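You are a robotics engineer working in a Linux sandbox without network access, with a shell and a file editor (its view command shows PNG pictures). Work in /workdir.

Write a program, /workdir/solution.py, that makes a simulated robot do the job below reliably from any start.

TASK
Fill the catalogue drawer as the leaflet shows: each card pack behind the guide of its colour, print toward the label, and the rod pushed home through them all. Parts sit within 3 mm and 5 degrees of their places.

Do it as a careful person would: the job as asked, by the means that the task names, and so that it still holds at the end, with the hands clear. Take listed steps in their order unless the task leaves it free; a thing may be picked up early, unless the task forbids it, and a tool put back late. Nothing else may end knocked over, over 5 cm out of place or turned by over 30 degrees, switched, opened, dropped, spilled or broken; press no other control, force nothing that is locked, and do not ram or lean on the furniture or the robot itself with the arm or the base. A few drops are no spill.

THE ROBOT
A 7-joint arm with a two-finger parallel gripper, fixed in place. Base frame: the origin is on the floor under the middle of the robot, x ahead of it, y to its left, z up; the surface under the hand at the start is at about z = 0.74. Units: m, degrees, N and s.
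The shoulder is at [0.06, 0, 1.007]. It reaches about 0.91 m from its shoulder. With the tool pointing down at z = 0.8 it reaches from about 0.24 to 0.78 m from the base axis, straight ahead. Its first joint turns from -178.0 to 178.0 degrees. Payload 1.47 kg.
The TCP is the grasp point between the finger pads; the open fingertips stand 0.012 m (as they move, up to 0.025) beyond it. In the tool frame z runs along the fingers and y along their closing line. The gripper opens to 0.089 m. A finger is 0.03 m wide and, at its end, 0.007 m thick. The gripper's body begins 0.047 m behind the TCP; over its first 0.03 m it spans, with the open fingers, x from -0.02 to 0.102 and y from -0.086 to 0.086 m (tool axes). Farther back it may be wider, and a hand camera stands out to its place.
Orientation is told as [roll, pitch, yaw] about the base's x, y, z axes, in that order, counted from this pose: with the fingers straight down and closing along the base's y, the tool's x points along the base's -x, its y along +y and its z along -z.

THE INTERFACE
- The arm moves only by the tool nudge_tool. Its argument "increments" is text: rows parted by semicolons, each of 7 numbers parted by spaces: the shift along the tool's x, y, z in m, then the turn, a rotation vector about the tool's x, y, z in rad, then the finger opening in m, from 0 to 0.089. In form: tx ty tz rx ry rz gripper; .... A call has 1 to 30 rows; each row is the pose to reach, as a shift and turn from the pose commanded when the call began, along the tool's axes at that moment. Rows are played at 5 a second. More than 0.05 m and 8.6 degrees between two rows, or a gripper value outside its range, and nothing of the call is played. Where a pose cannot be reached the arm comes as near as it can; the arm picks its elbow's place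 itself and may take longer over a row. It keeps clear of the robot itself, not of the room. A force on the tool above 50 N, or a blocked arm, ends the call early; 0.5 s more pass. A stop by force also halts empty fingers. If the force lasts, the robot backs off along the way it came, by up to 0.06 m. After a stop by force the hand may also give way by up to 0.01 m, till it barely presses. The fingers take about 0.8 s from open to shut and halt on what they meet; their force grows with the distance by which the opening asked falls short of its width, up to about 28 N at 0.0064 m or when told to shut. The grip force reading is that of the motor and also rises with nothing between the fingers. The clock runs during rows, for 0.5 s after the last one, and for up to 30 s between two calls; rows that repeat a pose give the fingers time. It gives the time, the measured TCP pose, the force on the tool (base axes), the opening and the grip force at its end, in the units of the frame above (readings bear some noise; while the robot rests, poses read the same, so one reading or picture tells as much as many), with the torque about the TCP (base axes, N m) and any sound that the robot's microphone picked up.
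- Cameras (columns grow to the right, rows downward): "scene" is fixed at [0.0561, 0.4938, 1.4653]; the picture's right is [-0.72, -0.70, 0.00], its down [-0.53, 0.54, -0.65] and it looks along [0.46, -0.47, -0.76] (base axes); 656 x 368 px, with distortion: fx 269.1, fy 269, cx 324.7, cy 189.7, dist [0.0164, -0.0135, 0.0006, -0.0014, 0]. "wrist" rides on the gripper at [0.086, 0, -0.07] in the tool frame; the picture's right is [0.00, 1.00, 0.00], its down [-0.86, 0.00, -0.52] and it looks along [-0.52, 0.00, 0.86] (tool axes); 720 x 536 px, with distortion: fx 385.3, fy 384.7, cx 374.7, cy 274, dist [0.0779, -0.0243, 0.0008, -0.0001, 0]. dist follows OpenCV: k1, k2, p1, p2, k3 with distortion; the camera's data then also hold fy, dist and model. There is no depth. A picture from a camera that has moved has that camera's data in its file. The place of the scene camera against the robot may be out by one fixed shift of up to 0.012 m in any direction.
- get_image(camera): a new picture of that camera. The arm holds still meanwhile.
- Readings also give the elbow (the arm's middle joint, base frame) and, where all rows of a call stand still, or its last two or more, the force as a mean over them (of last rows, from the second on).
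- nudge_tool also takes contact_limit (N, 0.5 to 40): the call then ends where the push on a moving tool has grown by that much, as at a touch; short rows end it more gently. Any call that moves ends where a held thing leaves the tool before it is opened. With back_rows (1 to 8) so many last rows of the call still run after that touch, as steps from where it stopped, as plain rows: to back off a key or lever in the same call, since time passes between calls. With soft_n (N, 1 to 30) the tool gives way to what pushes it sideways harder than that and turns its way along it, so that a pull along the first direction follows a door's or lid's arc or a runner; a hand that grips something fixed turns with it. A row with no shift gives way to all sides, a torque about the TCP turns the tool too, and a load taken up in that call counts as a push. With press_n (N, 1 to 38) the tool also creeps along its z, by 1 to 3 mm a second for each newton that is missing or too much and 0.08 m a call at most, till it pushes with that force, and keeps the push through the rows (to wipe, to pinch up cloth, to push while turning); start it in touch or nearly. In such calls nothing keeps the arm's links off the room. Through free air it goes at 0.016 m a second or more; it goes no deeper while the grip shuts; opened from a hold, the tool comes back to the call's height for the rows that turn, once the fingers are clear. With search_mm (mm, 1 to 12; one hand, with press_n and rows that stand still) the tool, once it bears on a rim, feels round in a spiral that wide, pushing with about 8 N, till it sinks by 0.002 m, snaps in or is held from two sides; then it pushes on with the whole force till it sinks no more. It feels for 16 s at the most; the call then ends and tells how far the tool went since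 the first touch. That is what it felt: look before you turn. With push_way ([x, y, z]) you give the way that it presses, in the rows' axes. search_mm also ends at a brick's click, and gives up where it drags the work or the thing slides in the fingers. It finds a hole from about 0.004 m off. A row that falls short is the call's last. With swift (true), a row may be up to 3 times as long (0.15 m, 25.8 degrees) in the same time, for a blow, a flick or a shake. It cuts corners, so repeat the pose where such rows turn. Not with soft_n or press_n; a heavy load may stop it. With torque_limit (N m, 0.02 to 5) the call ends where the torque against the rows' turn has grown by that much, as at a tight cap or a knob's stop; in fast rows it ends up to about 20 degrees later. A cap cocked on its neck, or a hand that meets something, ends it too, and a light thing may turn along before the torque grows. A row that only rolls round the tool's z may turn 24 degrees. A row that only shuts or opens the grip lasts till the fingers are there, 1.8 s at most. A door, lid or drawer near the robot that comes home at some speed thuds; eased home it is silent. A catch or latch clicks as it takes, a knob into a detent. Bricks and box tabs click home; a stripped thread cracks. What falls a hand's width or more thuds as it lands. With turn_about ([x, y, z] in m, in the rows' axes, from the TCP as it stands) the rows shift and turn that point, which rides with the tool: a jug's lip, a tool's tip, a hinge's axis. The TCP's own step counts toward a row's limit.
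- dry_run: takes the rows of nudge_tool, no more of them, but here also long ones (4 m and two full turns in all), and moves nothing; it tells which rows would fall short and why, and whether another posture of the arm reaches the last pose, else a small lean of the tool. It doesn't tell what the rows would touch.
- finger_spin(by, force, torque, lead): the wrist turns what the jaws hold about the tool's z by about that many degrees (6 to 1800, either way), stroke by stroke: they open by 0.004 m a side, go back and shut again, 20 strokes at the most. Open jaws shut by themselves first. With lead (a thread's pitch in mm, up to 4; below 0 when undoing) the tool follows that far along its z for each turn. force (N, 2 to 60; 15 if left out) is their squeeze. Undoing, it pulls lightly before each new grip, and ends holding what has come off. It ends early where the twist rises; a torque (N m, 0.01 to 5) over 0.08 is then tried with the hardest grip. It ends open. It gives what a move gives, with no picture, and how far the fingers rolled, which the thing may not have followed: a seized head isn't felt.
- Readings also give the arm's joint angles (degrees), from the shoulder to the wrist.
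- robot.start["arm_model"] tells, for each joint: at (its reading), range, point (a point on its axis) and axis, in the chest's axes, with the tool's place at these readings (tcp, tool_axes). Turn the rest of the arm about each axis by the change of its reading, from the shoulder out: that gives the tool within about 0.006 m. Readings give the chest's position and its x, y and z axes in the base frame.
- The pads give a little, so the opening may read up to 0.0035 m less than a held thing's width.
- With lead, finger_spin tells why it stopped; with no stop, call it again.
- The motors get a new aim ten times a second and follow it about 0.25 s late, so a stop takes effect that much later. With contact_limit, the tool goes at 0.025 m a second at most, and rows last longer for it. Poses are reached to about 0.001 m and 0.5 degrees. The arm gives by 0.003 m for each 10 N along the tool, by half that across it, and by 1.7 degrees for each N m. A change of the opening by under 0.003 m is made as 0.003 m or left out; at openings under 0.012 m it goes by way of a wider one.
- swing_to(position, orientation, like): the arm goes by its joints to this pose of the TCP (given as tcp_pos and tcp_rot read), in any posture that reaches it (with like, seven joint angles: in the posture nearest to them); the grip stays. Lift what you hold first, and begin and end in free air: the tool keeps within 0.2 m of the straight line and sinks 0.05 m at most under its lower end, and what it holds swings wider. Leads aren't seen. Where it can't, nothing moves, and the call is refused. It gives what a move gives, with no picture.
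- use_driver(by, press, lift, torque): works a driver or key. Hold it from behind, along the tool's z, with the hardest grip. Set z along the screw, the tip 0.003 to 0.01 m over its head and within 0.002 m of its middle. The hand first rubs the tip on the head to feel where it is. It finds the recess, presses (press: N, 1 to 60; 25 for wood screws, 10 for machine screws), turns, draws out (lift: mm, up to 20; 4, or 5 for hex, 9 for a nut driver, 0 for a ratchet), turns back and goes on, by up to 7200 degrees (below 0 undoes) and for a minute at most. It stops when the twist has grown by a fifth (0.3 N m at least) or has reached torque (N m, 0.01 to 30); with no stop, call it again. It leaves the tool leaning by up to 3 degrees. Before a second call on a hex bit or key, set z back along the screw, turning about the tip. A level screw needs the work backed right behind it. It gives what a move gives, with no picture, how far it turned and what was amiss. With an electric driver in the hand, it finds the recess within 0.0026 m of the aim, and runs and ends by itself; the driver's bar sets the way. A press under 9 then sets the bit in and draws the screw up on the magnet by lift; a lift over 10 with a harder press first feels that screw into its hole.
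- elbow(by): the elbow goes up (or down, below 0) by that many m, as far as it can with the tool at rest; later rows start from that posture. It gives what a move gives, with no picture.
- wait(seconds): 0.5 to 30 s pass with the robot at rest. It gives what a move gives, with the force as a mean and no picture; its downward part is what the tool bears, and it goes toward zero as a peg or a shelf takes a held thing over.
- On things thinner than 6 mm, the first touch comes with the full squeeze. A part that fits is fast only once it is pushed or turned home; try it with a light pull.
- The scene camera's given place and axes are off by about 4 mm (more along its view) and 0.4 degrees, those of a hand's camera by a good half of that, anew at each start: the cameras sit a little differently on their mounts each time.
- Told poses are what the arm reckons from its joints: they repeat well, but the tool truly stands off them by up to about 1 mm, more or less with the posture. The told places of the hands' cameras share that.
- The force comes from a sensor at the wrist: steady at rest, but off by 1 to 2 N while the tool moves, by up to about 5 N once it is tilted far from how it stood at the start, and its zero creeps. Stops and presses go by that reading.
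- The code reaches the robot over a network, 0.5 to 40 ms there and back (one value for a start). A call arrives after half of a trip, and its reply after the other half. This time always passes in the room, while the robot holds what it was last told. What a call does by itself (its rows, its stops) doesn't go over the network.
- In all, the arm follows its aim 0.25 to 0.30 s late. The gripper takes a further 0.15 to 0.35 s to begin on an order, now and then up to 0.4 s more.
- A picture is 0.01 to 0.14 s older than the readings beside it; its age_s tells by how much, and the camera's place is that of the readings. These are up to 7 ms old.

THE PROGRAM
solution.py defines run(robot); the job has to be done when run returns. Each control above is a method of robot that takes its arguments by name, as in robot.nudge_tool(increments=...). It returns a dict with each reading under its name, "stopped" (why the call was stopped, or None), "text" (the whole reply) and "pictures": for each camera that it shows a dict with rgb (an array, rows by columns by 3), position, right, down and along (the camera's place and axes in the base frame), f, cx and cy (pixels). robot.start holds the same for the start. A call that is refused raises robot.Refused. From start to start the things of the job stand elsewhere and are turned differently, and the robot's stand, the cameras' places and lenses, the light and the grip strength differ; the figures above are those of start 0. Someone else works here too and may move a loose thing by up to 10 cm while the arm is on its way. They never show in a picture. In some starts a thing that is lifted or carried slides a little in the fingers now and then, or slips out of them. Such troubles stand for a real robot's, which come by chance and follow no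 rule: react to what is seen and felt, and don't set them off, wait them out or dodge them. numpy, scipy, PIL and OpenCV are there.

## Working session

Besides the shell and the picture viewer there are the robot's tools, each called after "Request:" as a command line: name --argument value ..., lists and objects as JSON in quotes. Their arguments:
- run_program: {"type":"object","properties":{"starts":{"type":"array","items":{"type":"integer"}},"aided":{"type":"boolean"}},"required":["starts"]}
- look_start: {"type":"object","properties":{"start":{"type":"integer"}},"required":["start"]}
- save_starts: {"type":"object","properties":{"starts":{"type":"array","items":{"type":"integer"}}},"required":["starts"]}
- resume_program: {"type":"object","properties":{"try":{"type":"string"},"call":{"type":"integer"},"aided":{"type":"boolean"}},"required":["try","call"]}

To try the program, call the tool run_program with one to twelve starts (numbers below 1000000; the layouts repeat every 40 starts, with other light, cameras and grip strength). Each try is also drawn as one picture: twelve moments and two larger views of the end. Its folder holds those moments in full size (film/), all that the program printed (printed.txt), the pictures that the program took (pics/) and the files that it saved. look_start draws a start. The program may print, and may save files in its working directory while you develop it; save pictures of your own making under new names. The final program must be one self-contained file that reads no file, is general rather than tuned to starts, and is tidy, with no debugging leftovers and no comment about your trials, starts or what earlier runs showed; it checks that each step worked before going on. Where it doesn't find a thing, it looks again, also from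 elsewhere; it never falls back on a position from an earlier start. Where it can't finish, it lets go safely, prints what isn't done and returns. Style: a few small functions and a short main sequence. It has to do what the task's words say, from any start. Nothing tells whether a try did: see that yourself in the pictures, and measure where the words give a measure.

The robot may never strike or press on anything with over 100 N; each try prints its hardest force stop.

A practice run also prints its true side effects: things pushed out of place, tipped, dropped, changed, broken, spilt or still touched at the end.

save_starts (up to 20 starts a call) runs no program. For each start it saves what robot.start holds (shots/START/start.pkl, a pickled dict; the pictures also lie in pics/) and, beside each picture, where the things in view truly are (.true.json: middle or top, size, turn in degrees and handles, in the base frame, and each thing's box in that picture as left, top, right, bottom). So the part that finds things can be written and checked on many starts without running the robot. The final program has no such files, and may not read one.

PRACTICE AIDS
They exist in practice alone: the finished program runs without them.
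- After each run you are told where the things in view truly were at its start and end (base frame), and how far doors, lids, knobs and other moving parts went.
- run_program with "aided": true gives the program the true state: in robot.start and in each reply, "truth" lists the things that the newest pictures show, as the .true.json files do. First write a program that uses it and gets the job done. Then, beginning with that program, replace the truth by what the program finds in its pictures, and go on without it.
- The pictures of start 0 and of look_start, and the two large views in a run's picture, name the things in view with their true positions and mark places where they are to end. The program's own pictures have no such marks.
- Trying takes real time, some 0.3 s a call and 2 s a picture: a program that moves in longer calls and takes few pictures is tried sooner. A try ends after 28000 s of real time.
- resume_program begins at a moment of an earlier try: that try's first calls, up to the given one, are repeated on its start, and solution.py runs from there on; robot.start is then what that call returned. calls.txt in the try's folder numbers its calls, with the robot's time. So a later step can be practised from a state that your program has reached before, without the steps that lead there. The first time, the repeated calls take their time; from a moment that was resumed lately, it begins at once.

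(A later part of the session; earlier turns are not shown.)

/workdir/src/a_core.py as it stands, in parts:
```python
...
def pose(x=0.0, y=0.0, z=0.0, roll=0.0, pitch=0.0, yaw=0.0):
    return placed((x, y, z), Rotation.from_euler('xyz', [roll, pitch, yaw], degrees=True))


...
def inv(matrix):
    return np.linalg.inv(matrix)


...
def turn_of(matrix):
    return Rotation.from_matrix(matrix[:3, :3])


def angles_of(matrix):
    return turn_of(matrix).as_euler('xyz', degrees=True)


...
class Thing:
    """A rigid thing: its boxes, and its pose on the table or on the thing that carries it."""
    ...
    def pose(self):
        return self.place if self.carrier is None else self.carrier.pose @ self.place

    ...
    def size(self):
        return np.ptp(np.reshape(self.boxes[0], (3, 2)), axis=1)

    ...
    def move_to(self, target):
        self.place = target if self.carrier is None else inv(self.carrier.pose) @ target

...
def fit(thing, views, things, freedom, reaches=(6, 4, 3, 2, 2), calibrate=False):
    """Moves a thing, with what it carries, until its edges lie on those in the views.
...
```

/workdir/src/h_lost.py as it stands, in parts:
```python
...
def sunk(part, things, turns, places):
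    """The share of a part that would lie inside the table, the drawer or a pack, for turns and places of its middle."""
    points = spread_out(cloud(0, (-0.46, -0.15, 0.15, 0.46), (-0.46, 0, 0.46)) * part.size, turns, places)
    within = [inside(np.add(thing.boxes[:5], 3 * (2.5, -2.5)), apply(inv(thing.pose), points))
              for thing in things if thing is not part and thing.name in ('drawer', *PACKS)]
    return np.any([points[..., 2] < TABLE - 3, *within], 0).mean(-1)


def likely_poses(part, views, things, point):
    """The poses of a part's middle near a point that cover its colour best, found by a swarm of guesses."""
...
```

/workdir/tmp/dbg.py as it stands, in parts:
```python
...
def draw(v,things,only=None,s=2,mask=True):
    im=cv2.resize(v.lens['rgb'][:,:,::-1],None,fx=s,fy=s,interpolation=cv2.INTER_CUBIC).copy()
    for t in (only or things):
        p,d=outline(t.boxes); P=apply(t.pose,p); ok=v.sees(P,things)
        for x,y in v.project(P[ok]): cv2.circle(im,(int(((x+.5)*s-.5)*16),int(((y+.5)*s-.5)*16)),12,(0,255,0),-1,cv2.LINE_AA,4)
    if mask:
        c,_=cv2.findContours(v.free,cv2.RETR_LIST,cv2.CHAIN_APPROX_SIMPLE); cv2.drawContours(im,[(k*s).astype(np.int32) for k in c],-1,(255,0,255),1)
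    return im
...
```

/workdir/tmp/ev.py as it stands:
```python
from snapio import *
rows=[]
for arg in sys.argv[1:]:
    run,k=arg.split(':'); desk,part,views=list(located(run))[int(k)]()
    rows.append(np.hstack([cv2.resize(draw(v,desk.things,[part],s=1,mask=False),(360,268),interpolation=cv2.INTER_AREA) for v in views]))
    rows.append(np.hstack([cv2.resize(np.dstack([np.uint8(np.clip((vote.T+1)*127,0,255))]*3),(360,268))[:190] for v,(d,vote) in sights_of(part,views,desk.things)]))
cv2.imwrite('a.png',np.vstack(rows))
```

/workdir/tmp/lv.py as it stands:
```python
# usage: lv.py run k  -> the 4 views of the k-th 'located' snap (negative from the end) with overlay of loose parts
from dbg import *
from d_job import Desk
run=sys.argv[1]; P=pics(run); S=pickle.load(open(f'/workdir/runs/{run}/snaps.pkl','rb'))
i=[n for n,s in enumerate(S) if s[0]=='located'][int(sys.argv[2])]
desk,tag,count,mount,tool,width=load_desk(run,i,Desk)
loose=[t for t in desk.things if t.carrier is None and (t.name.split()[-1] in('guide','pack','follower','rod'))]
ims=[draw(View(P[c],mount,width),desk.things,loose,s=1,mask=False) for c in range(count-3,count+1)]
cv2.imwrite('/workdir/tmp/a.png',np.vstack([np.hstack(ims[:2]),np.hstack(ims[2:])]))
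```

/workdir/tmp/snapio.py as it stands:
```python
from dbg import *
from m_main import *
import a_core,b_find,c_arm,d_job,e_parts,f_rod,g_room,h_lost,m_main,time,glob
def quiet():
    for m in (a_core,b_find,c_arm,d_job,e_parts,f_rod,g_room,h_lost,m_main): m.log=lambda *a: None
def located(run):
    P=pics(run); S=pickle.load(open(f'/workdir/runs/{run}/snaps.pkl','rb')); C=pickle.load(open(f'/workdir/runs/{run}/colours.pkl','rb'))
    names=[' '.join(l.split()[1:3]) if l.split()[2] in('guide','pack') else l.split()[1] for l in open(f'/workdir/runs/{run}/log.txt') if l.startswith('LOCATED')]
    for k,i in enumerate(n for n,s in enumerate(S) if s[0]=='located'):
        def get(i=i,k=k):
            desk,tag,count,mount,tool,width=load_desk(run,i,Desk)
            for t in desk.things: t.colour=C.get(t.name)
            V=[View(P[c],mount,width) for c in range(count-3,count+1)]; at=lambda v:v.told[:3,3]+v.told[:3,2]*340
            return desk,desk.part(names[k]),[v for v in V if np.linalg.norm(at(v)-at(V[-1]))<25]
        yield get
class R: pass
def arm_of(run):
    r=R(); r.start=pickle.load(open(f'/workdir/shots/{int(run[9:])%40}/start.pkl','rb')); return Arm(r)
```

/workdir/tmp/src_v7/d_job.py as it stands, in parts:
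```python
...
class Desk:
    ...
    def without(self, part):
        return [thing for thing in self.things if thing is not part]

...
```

```bash
cd /workdir/tmp; python lv.py 045_start242 -1; cp a.png a1.png; python lv.py 045_start243 -1; cp a.png a2.png; tail -20 ../runs/045_start242/log.txt | cut -c1-200; tail -32 ../runs/045_start243/log.txt | cut -c1-200
```

```text
   drawer 0.84 [0.1 0. ] 0.0
   hand True [ 0.4 -0.   0. ] [ 0.  0. -0.]
  stop row 5: the force on the [ 3.8 -2.9  0.1] [-0.7, 0.6, -0.1]
   corner True 0 -0.5
   down [ 0.  -0.3  2.6] [-0.3 -0.1  0. ] [0.8, 1.1, 3.2]
   drawer 0.81 [-0.1  0.2] -0.0
   placed 0.94 [ 0.1  0.  -0.1] [ 0.2 -0.2  0.2]
   pack stand 0.72 [-0.4 -0. ] 0.0
   part 1.0
white pack grip [ 0.  0. 48.] [180.   0.  90.] t 184.3
   gripped 24.0 28.1 [-0.8, -0.8, 0.7]
FORCED white pack 10
DROPPED forced release [661.7 102.4 949. ] 199.3 chest position
FAILED a part slipped out of the fingers
LOCATED white pack 0.3 0.19 [660.3  99.8 867.7] [  -1.3   -3.6 -123.2]
  swing True [32.7, 31.1, -28.7, 52.1, -4.6, 92.8, 69.6] [ 16.7  32.4   0.   46.5 -19.7  96.4  75. ]
LOCATED white pack 0.39 0.1 [660.  100.7 878.3] [   0.7   -0.2 -123.7]
  swing True [13.7, 29.5, -22.6, 50.1, 11.1, 101.8, 97.4] [  1.3  31.8   0.   44.8  -0.  103.4 102.6]
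LOCATED white pack 0.4 0.09 [669.5 104.7 877.6] [   1.8   10.3 -123.7]
LOCATED white pack 0.42 0.09 [666.9  96.5 876.6] [   8.4   -1.  -124.2]
   drawer 0.8 [-0.2  0.1] -0.0
REGRASP 75 [-180.   -44.9  -40.2] [-90. -12. 180.]
purple guide grip [ -8.8 -60.6  37.5] [-90.   0.  45.] t 1342.0
  swing True [-24.9, -8.1, -20.1, 140.0, 19.2, 3.3, -24.5] [-43.5  -5.8   0.  137.4  33.9   4.2 -36.2]
   gripped 76.0 18.4 [0.6, -0.1, -0.1]
  stop row 8: the force on the [-0.2  0.8 -3.9] [1.0, -0.3, 0.0]
SET DOWN purple guide [ 0.2 -0.8 -0.1] [1.0, -0.3, 0.0]
  stop  [ -2.7 -59.3   4.4] [0.8, 0.1, -0.3]
  swing True [-27.5, 33.6, 24.5, 66.7, -14.4, 72.3, 5.8] [-11.7  33.8   0.   63.8   0.2  72.4  -1. ]
LOCATED purple guide 0.73 0.11 [ 699.8 -114.1  820.2] [-90.6 -13.1 110.1]
purple guide grip [  0. -44.  48.] [180. -20.  90.] t 1410.3
  stop  [-19.1 -63.9  -8.3] [1.0, 0.1, -0.1]
   gripped 2.1 24.1 [0.5, -0.5, -0.5]
   drawer 0.78 [0.2 0.4] 0.0
   hand True [-0.3 -0.  -0. ] [0.  0.  0.1]
  stop row 3: the force on the [ 5.6  2.6 -0.2] [0.2, -0.2, -0.1]
   corner True 0 -2.1
  stop row 6: the force on the [ -4.2  -2.1 -16.6] [-1.4, -0.9, 0.7]
  stop row 6: the force on the [-0.4  0.5 -3.7] [-1.6, -0.4, 0.0]
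  stop row 7: the force on the [ 2.2  0.9 -0.4] [-0.1, -0.1, -0.1]
   corner True -0.45 1.9
  stop row 5: the force on the [ -4.7  -1.8 -16.1] [-2.4, -0.2, 1.5]
   down [-0.3  2.3 47.6] [-4.1 -0.3  0.1] [-2.4, -0.2, 1.5]
CAUGHT purple guide 47.6
  swing True [-2.6, 5.8, -25.1, 117.6, 64.9, 48.0, -84.3] [-26.3   6.7   0.  115.6  60.8  46.3 -81.6]
  stop row 4: the force on the [  0.    0.7 -84.9] [-0.3, -0.6, -0.1]
SET DOWN purple guide [-0.  -0.7 86.9] [-0.3, -0.6, -0.1]
LOCATED purple guide 0.0 0.02 [ 669.5 -122.6  737. ] [ -2.4  11.8 -61.4]
LOCATED purple guide 0.0 0.01 [ 655.4 -119.7  758.1] [  1.5  35.6 -68.5]
  swing True [2.4, 30.0, -32.4, 73.5, 15.8, 81.1, 92.2] [-20.1  28.5   0.   71.2   0.   80.3 100.9]
LOCATED purple guide 0.47 0.03 [ 662.8 -122.6  737.7] [ -0.3  13.9 -71.1]
LOCATED purple guide 0.43 0.05 [ 664.  -114.   735.2] [  8.2  17.4 -66.3]
```

View /workdir/tmp/a1.png

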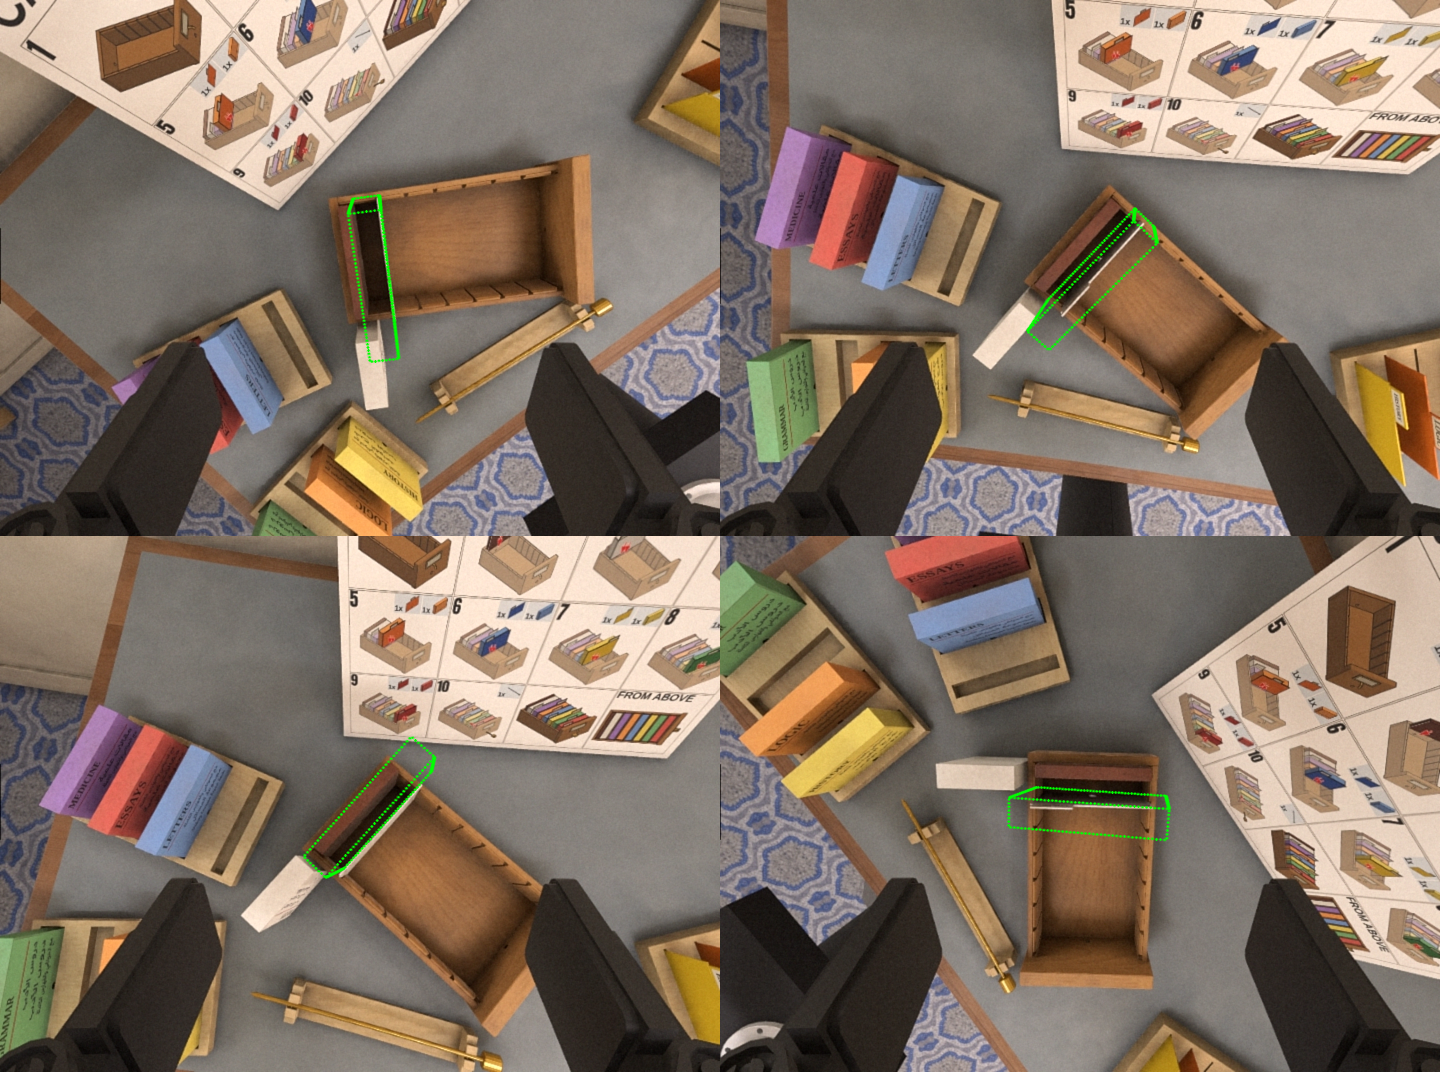

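View /workdir/tmp/a2.png

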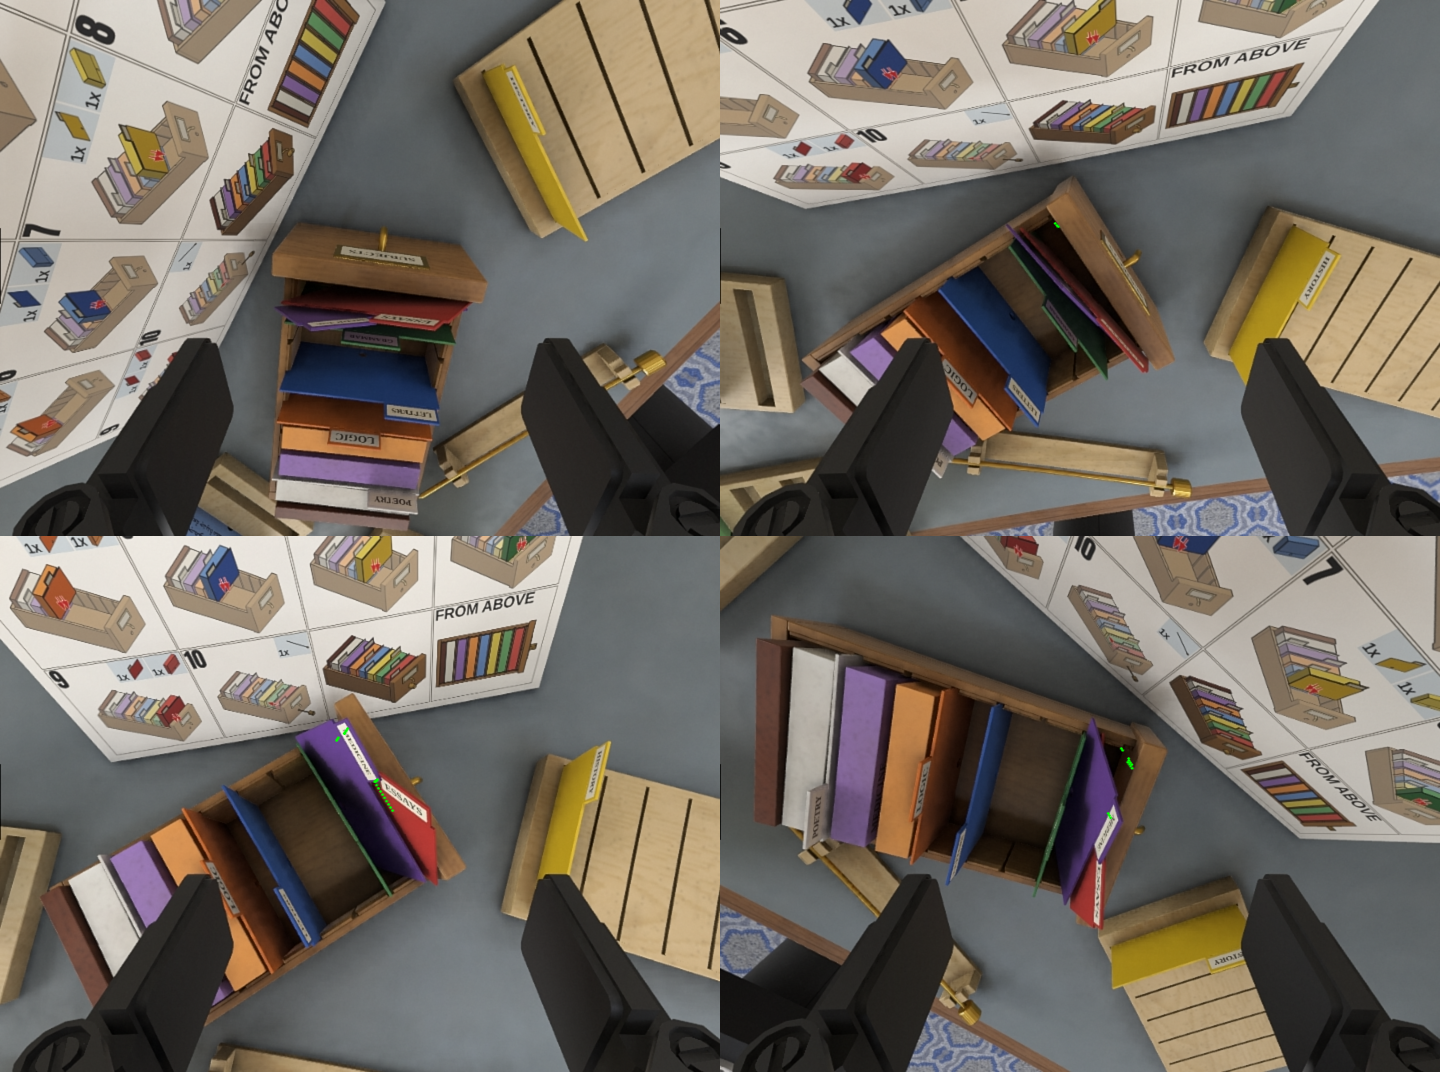

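```bash
cd /workdir/tmp; python ev.py 045_start242:0 045_start242:3; cat t64.py mkset.py
```

```text
import os; os.environ['OMP_NUM_THREADS']='1'; os.environ['OPENBLAS_NUM_THREADS']='1'
from snapio import *
quiet(); cv2.setNumThreads(1)
from multiprocessing import Pool
def one(s):
    run,k,name,q0,pen=s
    desk,part,views=list(located(run))[k](); ref=part.pose
    v=views[-1]; point=v.pose[:3,3]+v.pose[:3,2]*340
    part.move_to(pose(z=400)@ref); t=time.time()
    q=fit_loose(part,views,desk,point)
    return ref,part.pose,q,q0,time.time()-t
if __name__=='__main__':
    S=pickle.load(open('set.pkl','rb'))
    if len(sys.argv)>1: S=[s for s in S if f'{s[0][9:]}:{s[1]}' in sys.argv[1:]]
    with Pool(2) as p: Rs=p.map(one,S,1)
    mid=pose(z=37.5); print(len(S))
    for k,r in zip(S,Rs):
        d=inv(r[0]@mid)@r[1]@mid
        if np.linalg.norm(d[:3,3])>5 or np.diag(d)[:3].min()<0.99 or r[2]<0.6 or len(sys.argv)>1: print(k[0][1:3],k[0][9:],k[1],r[0][:3,3].round(),r[3],r[1][:3,3].round(),round(r[2],2),np.diag(d)[:3].round(1))
from snapio import *
quiet(); out=[]
for d in sorted(sum((glob.glob(f'/workdir/runs/{b}_*') for b in sys.argv[1:]),[])):
    run=d.split('/')[-1]; Q=[float(l.split('[')[0].split()[-2]) for l in open(d+'/log.txt') if l.startswith('LOCATED')]; last={}
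    for k,g in enumerate(located(run)):
        if k>=len(Q): break
        desk,part,views=g()
        if part is desk.rod: continue
        if part.name in last and sum(apart(p,part.pose)<3 for p in last[part.name])>=1: continue
        last.setdefault(part.name,[]).append(part.pose)
        pen=lowest(part.boxes,part.pose)<TABLE-4 or any(t.meets(part.boxes,part.pose,-4) for t in desk.without(part) if t.name!='leaflet')
        out.append((run,k,part.name,Q[k],pen))
pickle.dump(out,open('set.pkl','wb')); print(len(out)); print([(r[1:3]+r[9:],k,q,int(p)) for r,k,n,q,p in out if p or q<0.66])
```

View /workdir/tmp/a.png

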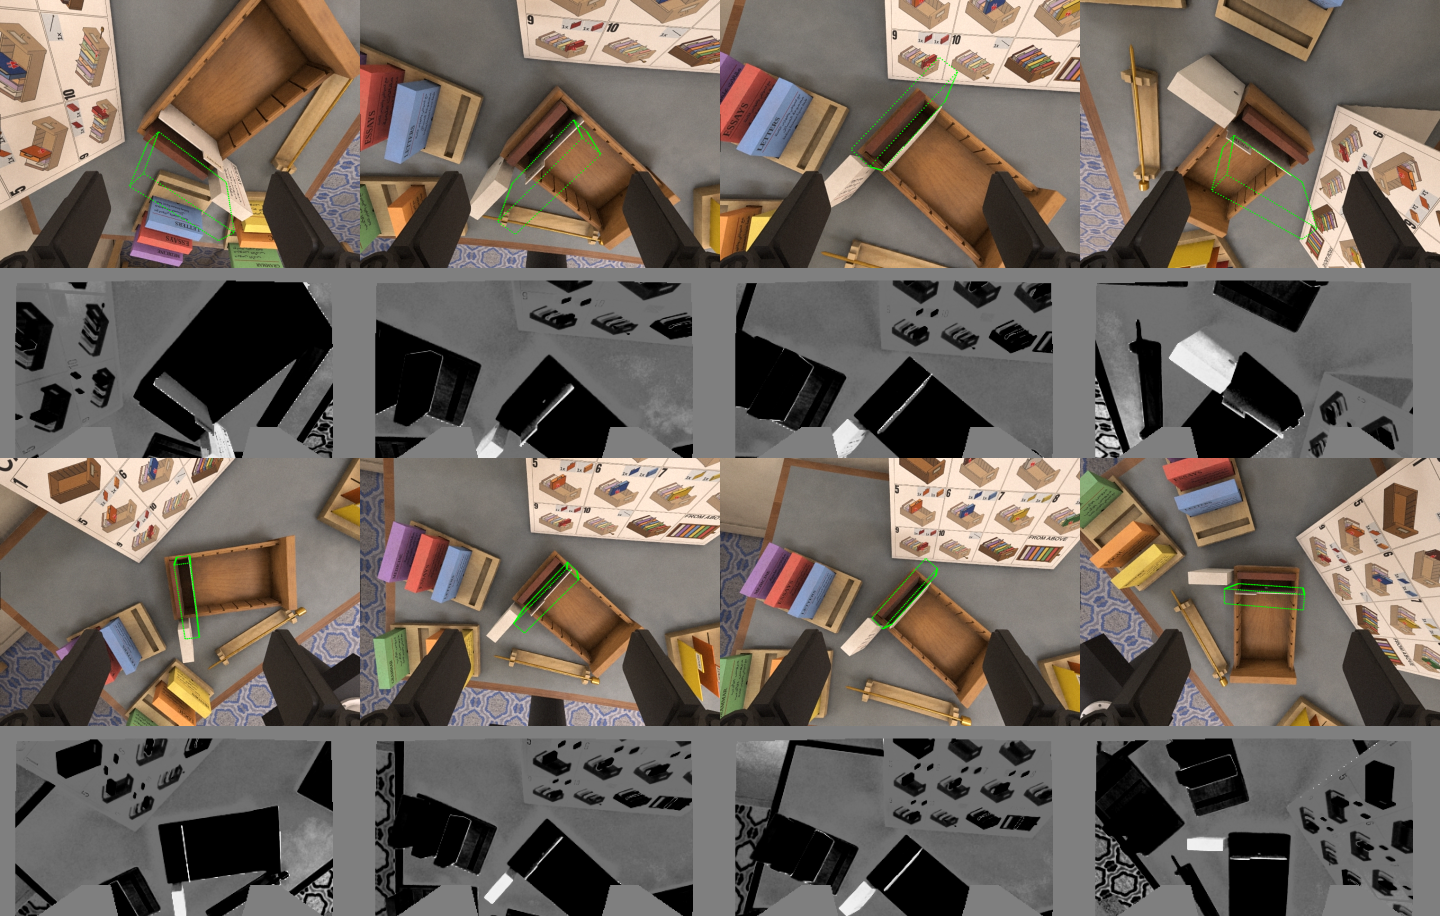

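```bash
cd /workdir/tmp; cat > t70.py <<'E'
from snapio import *
quiet()
run=sys.argv[1]
for k in map(int,sys.argv[2:]):
    desk,part,views=list(located(run))[k]()
    v=views[-1]; point=v.pose[:3,3]+v.pose[:3,2]*340
    G,cover=likely_poses(part,views,desk.things,point)
    middle=pose(z=part.size[2]/2); body=Thing('body',part.boxes[:1],pose())
    for g in G:
        body.place=g@inv(middle)
        q=fit(body, views, desk.without(part) + [body], (6, 6, 6, 5, 5, 5), (10, 6, 4, 3, 2))
        pl=body.place@middle
        print(k,round(cover,2),g[:3,3],angles_of(g),round(q,2),pl[:3,3],angles_of(pl),sunk(part,desk.things,turn_of(pl),pl[:3,3]))
    part.move_to(G[0]@inv(middle))
    ims=[draw(v,desk.things,[part],s=1,mask=False) for v in views]
cv2.imwrite('a.png',np.vstack([np.hstack(ims[:2]),np.hstack(ims[2:])]))
E
python t70.py 045_start242 3 0
```

```text
3 0.09 [551.51 208.19 742.13] [-143.12  -85.56 -158.69] 0.06 [551.78 207.42 743.07] [-140.16  -86.81 -162.54] 0.0
3 0.09 [534.06 204.75 739.08] [122.32 -89.1  117.39] 0.02 [534.75 205.77 728.48] [149.46 -82.54  91.55] 1.0
3 0.09 [536.25 202.62 745.05] [  3.44 -84.84  55.17] 0.11 [536.83 199.49 739.24] [-61.78 -84.7  118.1 ] 0.3333333333333333
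3 0.09 [544.88 207.54 740.09] [-132.45   87.91  -87.55] 0.14 [544.48 206.91 739.38] [-130.69   86.92  -86.19] 0.08333333333333333
0 0.19 [559.24 184.06 795.  ] [-46.27  48.94 170.82] 0.14 [560.13 184.26 793.13] [-50.19  48.95 169.1 ] 0.0
0 0.19 [559.03 185.17 795.19] [-63.48  72.33 158.57] 0.06 [558.65 183.46 794.72] [-72.04  67.84 153.  ] 0.0
0 0.19 [559.33 187.76 802.86] [-152.56  -59.21    6.2 ] 0.02 [560.26 186.62 804.17] [-152.79  -60.14    7.44] 0.0
0 0.19 [568.14 186.5  801.2 ] [-101.12  -66.47  -48.58] 0.06 [567.85 185.64 803.49] [-97.79 -65.67 -51.13] 0.0
```

View /workdir/tmp/a.png

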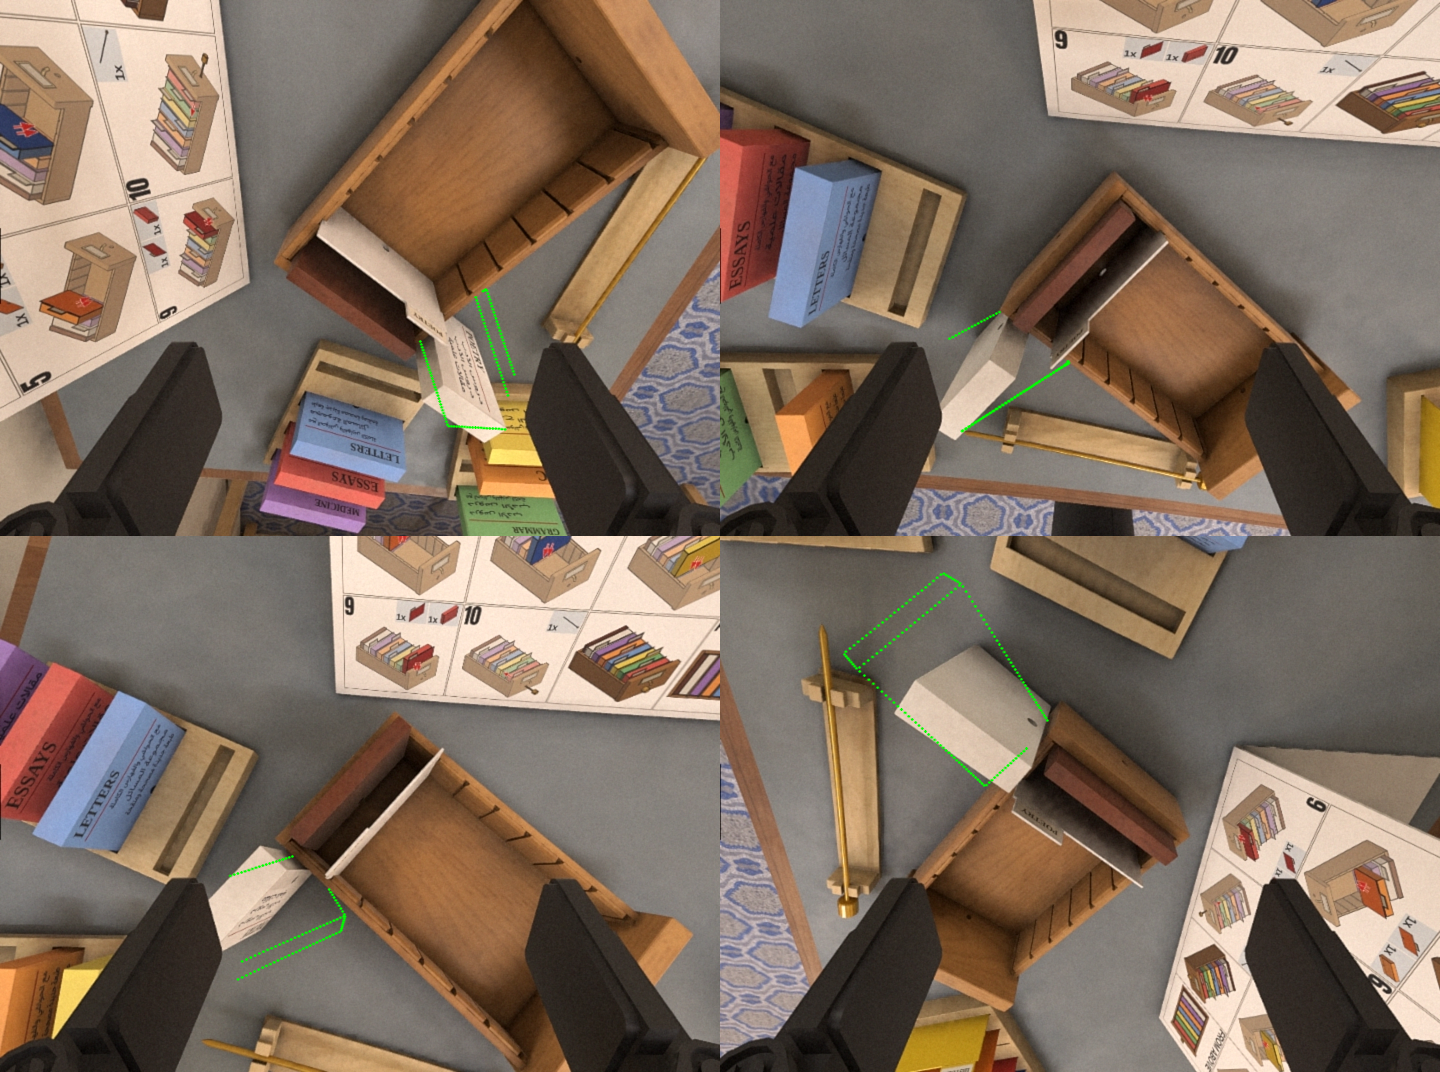

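```bash
cd /workdir; cat runs/045_start244/printed.txt | cut -c1-300 | tail -5; grep -n "follower\|rod\|ROD\|pushed" runs/045_start244/log.txt | cut -c1-200; grep -A12 "^follower grip" runs/045_start244/log.txt | cut -c1-160; ls tmp | tr '\n' ' '
```

```text
The drawer is filled and the rod is home.
10:rod rest 0.75 [ 346.7 -213.7] -101.4 [ 0.9 -1.7 -1.9 -0.1 -0.2  0.1]
11:colours 0.08588146214985178 ['rod', 'green guide', 'purple guide', 'blue guide', 'red guide', 'white guide', 'orange guide', 'yellow guide', 'follower', 'blue pack', 'red pack', 'purple pack', 'yel
23:follower grip [ 0.  0. 42.] [180.   0.  90.] t 120.3
302:   rod rest 0.69 [-0.8 -0.1] -0.1
303:rod seen 0.8 [ 1.   0.3 32. ] t 1360.5
304:rod plan (0, 0, 0)
306:   rod in [-25.3   0.7  24.9] [0.9, -0.2, -0.6] [0.03, 0.08, 0.04]
308:   pushed 273.8 [0.8, -1.5, -0.3]
follower grip [ 0.  0. 42.] [180.   0.  90.] t 120.3
   gripped 14.0 28.0 [-0.2, 0.1, 0.0]
   drawer 0.85 [ 0.2 -0.2] 0.1
   hand False [0.3 0.  0. ] [ 0.  0. -0.]
   beside 0
   down [-0.3  0.9 12.7] [ 0.1  0.1 -0.3] [0.4, 0.0, -0.9]
   drawer 0.73 [-0.1  0.2] -0.2
   placed 0.58 [ 2.3 -0.1 -0.9] [-0.1  0.2 -0.2]
  swing True [-20.9, 17.0, -26.0, 100.1, 8.2, 64.8, -40.5] [-43.8  16.9   0.   98.2   0.   64.9 -34.9]
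   guide stand 0.66 [-0.4  0.1] -0.0
   part 0.95
white guide grip [ 0.  0. 39.] [180.   0.  90.] t 152.6
   gripped 2.1 24.6 [0.8, 0.9, 0.2]
```

```bash
cd /workdir; ls shots/0 shots/0/pics; head -c 900 shots/0/pics/*scene.true.json; echo; for r in runs/03[5-9]_* runs/04*; do awk '/^follower grip/{f=1} f&&/ down /{d=$0} f&&/placed/{print d, $0; exit}' $r/log.txt 2>/dev/null| sed 's/  */ /g; s/\[ /[/g' | awk -v r=${r#runs/} '{gsub(/[][]/,""); print r,$2,$4,"|",$12,$13,$14}'; done | paste - - - | column -t
```

```text
shots/0:
pics
start.pkl

shots/0/pics:
000_scene.json
000_scene.png
000_scene.true.json
000_wrist.json
000_wrist.png
000_wrist.true.json
{"time_s": 0.0, "things": [{"name": "catalogue drawer", "centre": [0.497, -0.048, 0.787], "size": [0.289, 0.156, 0.094], "yaw": -79.0, "tilt": 0, "foot_top_z": [0.74, 0.834], "box": [302, 132, 380, 210]}, {"name": "guide card", "centre": [0.443, -0.403, 0.793], "size": [0.002, 0.134, 0.094], "yaw": -83.0, "tilt": 1, "foot_top_z": [0.746, 0.84], "box": [397, 118, 429, 141]}, {"name": "card pack", "centre": [0.532, 0.324, 0.783], "size": [0.024, 0.125, 0.075], "yaw": -85.0, "tilt": 0, "foot_top_z": [0.746, 0.821], "box": [232, 203, 270, 243]}, {"name": "guide card", "centre": [0.456, -0.51, 0.793], "size": [0.002, 0.134, 0.094], "yaw": -83.0, "tilt": 1, "foot_top_z": [0.746, 0.84], "box": [409, 106, 439, 129]}, {"name": "card pack", "centre": [0.33, 0.364, 0.783], "size": [0.024, 0.125, 0.075], "yaw": -88.0, "tilt": 0, "foot_top_z": [0.746, 0.821], "box": [263, 255, 305, 304]}, {"name": "gbash: column: command not found
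```

```bash
cd /workdir; for r in runs/03[5-9]_* runs/04*; do awk '/^follower grip/{f=1} f&&/ down /{d=$0} f&&/placed/{print d, $0; exit}' $r/log.txt 2>/dev/null| sed 's/  */ /g; s/\[ /[/g' | awk -v r=${r#runs/} '{gsub(/[][]/,""); sub(/_start/,":",r); print r,$2,$4,"|",$12,$13,$14}'; done | paste - - - - ; cat tmp/placed.py
```

```text
035:201 0.2 2.5 | 0.81 0.1 0.5	035:205 -0.2 4.9 | 0.9 -0.2 -0.3	035:209 0.4 3.7 | 0.81 -0.3 -0.6	035:210 0.2 3.7 | 0.74 0.4 0.2
035:212 0.6 3.2 | 0.78 -0.1 -0.3	035:215 -0.4 4.1 | 0.54 0.7 0.1	035:217 1.1 3.9 | 0.72 -0. -0.4	035:219 -0.1 3.6 | 0.51 -0.1 0.3
035:221 0.5 3.7 | 0.88 -0.2 -0.7	035:222 -0.4 3.1 | 0.64 -0.2 0.1	035:223 0.2 3.1 | 0.71 0.1 0.2	035:224 -0.1 3.2 | 0.77 0.2 -1.1
037:18 0.1 12.5 | 0.93 -0.5 0.7	037:20 -0. 12.5 | 0.54 0.4 0.4	037:205 -0.2 12.9 | 0.89 -0.6 0.3	037:26 0.4 12.5 | 0.74 0.1 -0.6
037:3 0.3 12.2 | 0.66 1.5 0.3	037:8 0.2 12.5 | 0.71 0.5 0.1	039:225 0.2 12.7 | 0.56 -0.2 0.4	039:228 -0.4 11.9 | 0.68 0.1 -0.3
039:230 0.1 12.3 | 0.61 0.2 0.2	039:232 -0. 12.8 | 0.64 0.1 -0.1	039:233 0.4 12.3 | 0.88 -0.3 -0.4	039:235 0.4 12.2 | 0.89 0.4 -0.8
039:236 -0.4 23.2 | 0.75 0. -0.2	040:209 0.1 12.2 | 0.82 1.1 -0.5	040:217 0.4 11.2 | 0.7 0.1 -1.1	040:225 0.3 12.3 | 0.58 0.5 0.4
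040:228 0.1 12. | 0.7 0.5 0.2	040:230 0.1 12. | 0.68 0.1 0.3	040:232 -0.2 12.3 | 0.66 0.6 -0.3	040:233 -0.3 12. | 0.88 -0.2 -0.3
040:235 0.3 12.5 | 0.92 0.5 0.2	042:205 -0. 12.6 | 0.88 -0.1 -0.5	042:212 0.1 12.2 | 0.81 -0.6 -0.	042:217 0.6 12.4 | 0.72 -0. -0.1
042:230 1.4 22.3 | 0.59 0.3 0.5	042:96 -0.1 12.3 | 0.73 1.4 0.7	044:240 0.5 12. | 0.73 -0.2 -0.8	044:241 -0.4 12.2 | 0.83 -0.5 0.1
044:242 0.4 12.3 | 0.67 0.4 -0.7	044:243 0. 12.2 | 0.74 0. -0.6	044:244 -0.2 12.2 | 0.62 -0.2 -0.	044:245 0.2 12.1 | 0.69 0.1 0.1
044:246 0.2 12.5 | 0.82 0.2 -0.7	044:247 0.3 11.9 | 0.66 0.3 -0.4	044:248 0.4 11.9 | 0.71 0.4 -0.6	044:249 -0.4 11.8 | 0.74 -0.4 0.2
044:250 0. 11.7 | 0.76 0.3 0.	044:251 -0.1 12.4 | 0.67 -0.7 0.5	045:242 0.3 11.8 | 0.73 -0. 0.4	045:243 -0.1 12.7 | 0.71 -0.1 -0.8
045:244 -0.3 12.7 | 0.58 2.3 -0.1	045:247 0.7 19.5 | 0.71 1.9 -0.3	045:248 0.1 12.5 | 0.7 0.3 -0.	045:251 -0.3 12.5 | 0.55 -0. -0.2
import sys,re,glob,numpy as np
R=[]
for d in [d for b in sys.argv[1:] for d in glob.glob(f'/workdir/runs/{b}_*')]:
    for l in open(d+'/log.txt'):
        if ' grip ' in l: name=l.split(' grip')[0]; lift=int(l.split('lift')[1].split()[0])
        if 'placed' in l:
            v=[float(x) for x in re.findall(r'-?\d+\.?\d*',l)]; R.append((name,lift,*v))
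for kind,lo,hi in (('pack',0,20),('pack',20,30),('pack',30,40),('guide',0,20),('guide',20,40),('follower',0,40)):
    A=np.array([r[2:] for r in R if kind in r[0] and lo<=r[1]<hi and r[2]>0.5])
    if len(A): print(kind,lo,hi,len(A),'mean',A.mean(0).round(1),'sd',A.std(0).round(1),'max',np.abs(A).max(0), np.sort(A[:,1])[[0,1,2,-3,-2,-1]] if len(A)>3 else '')
```

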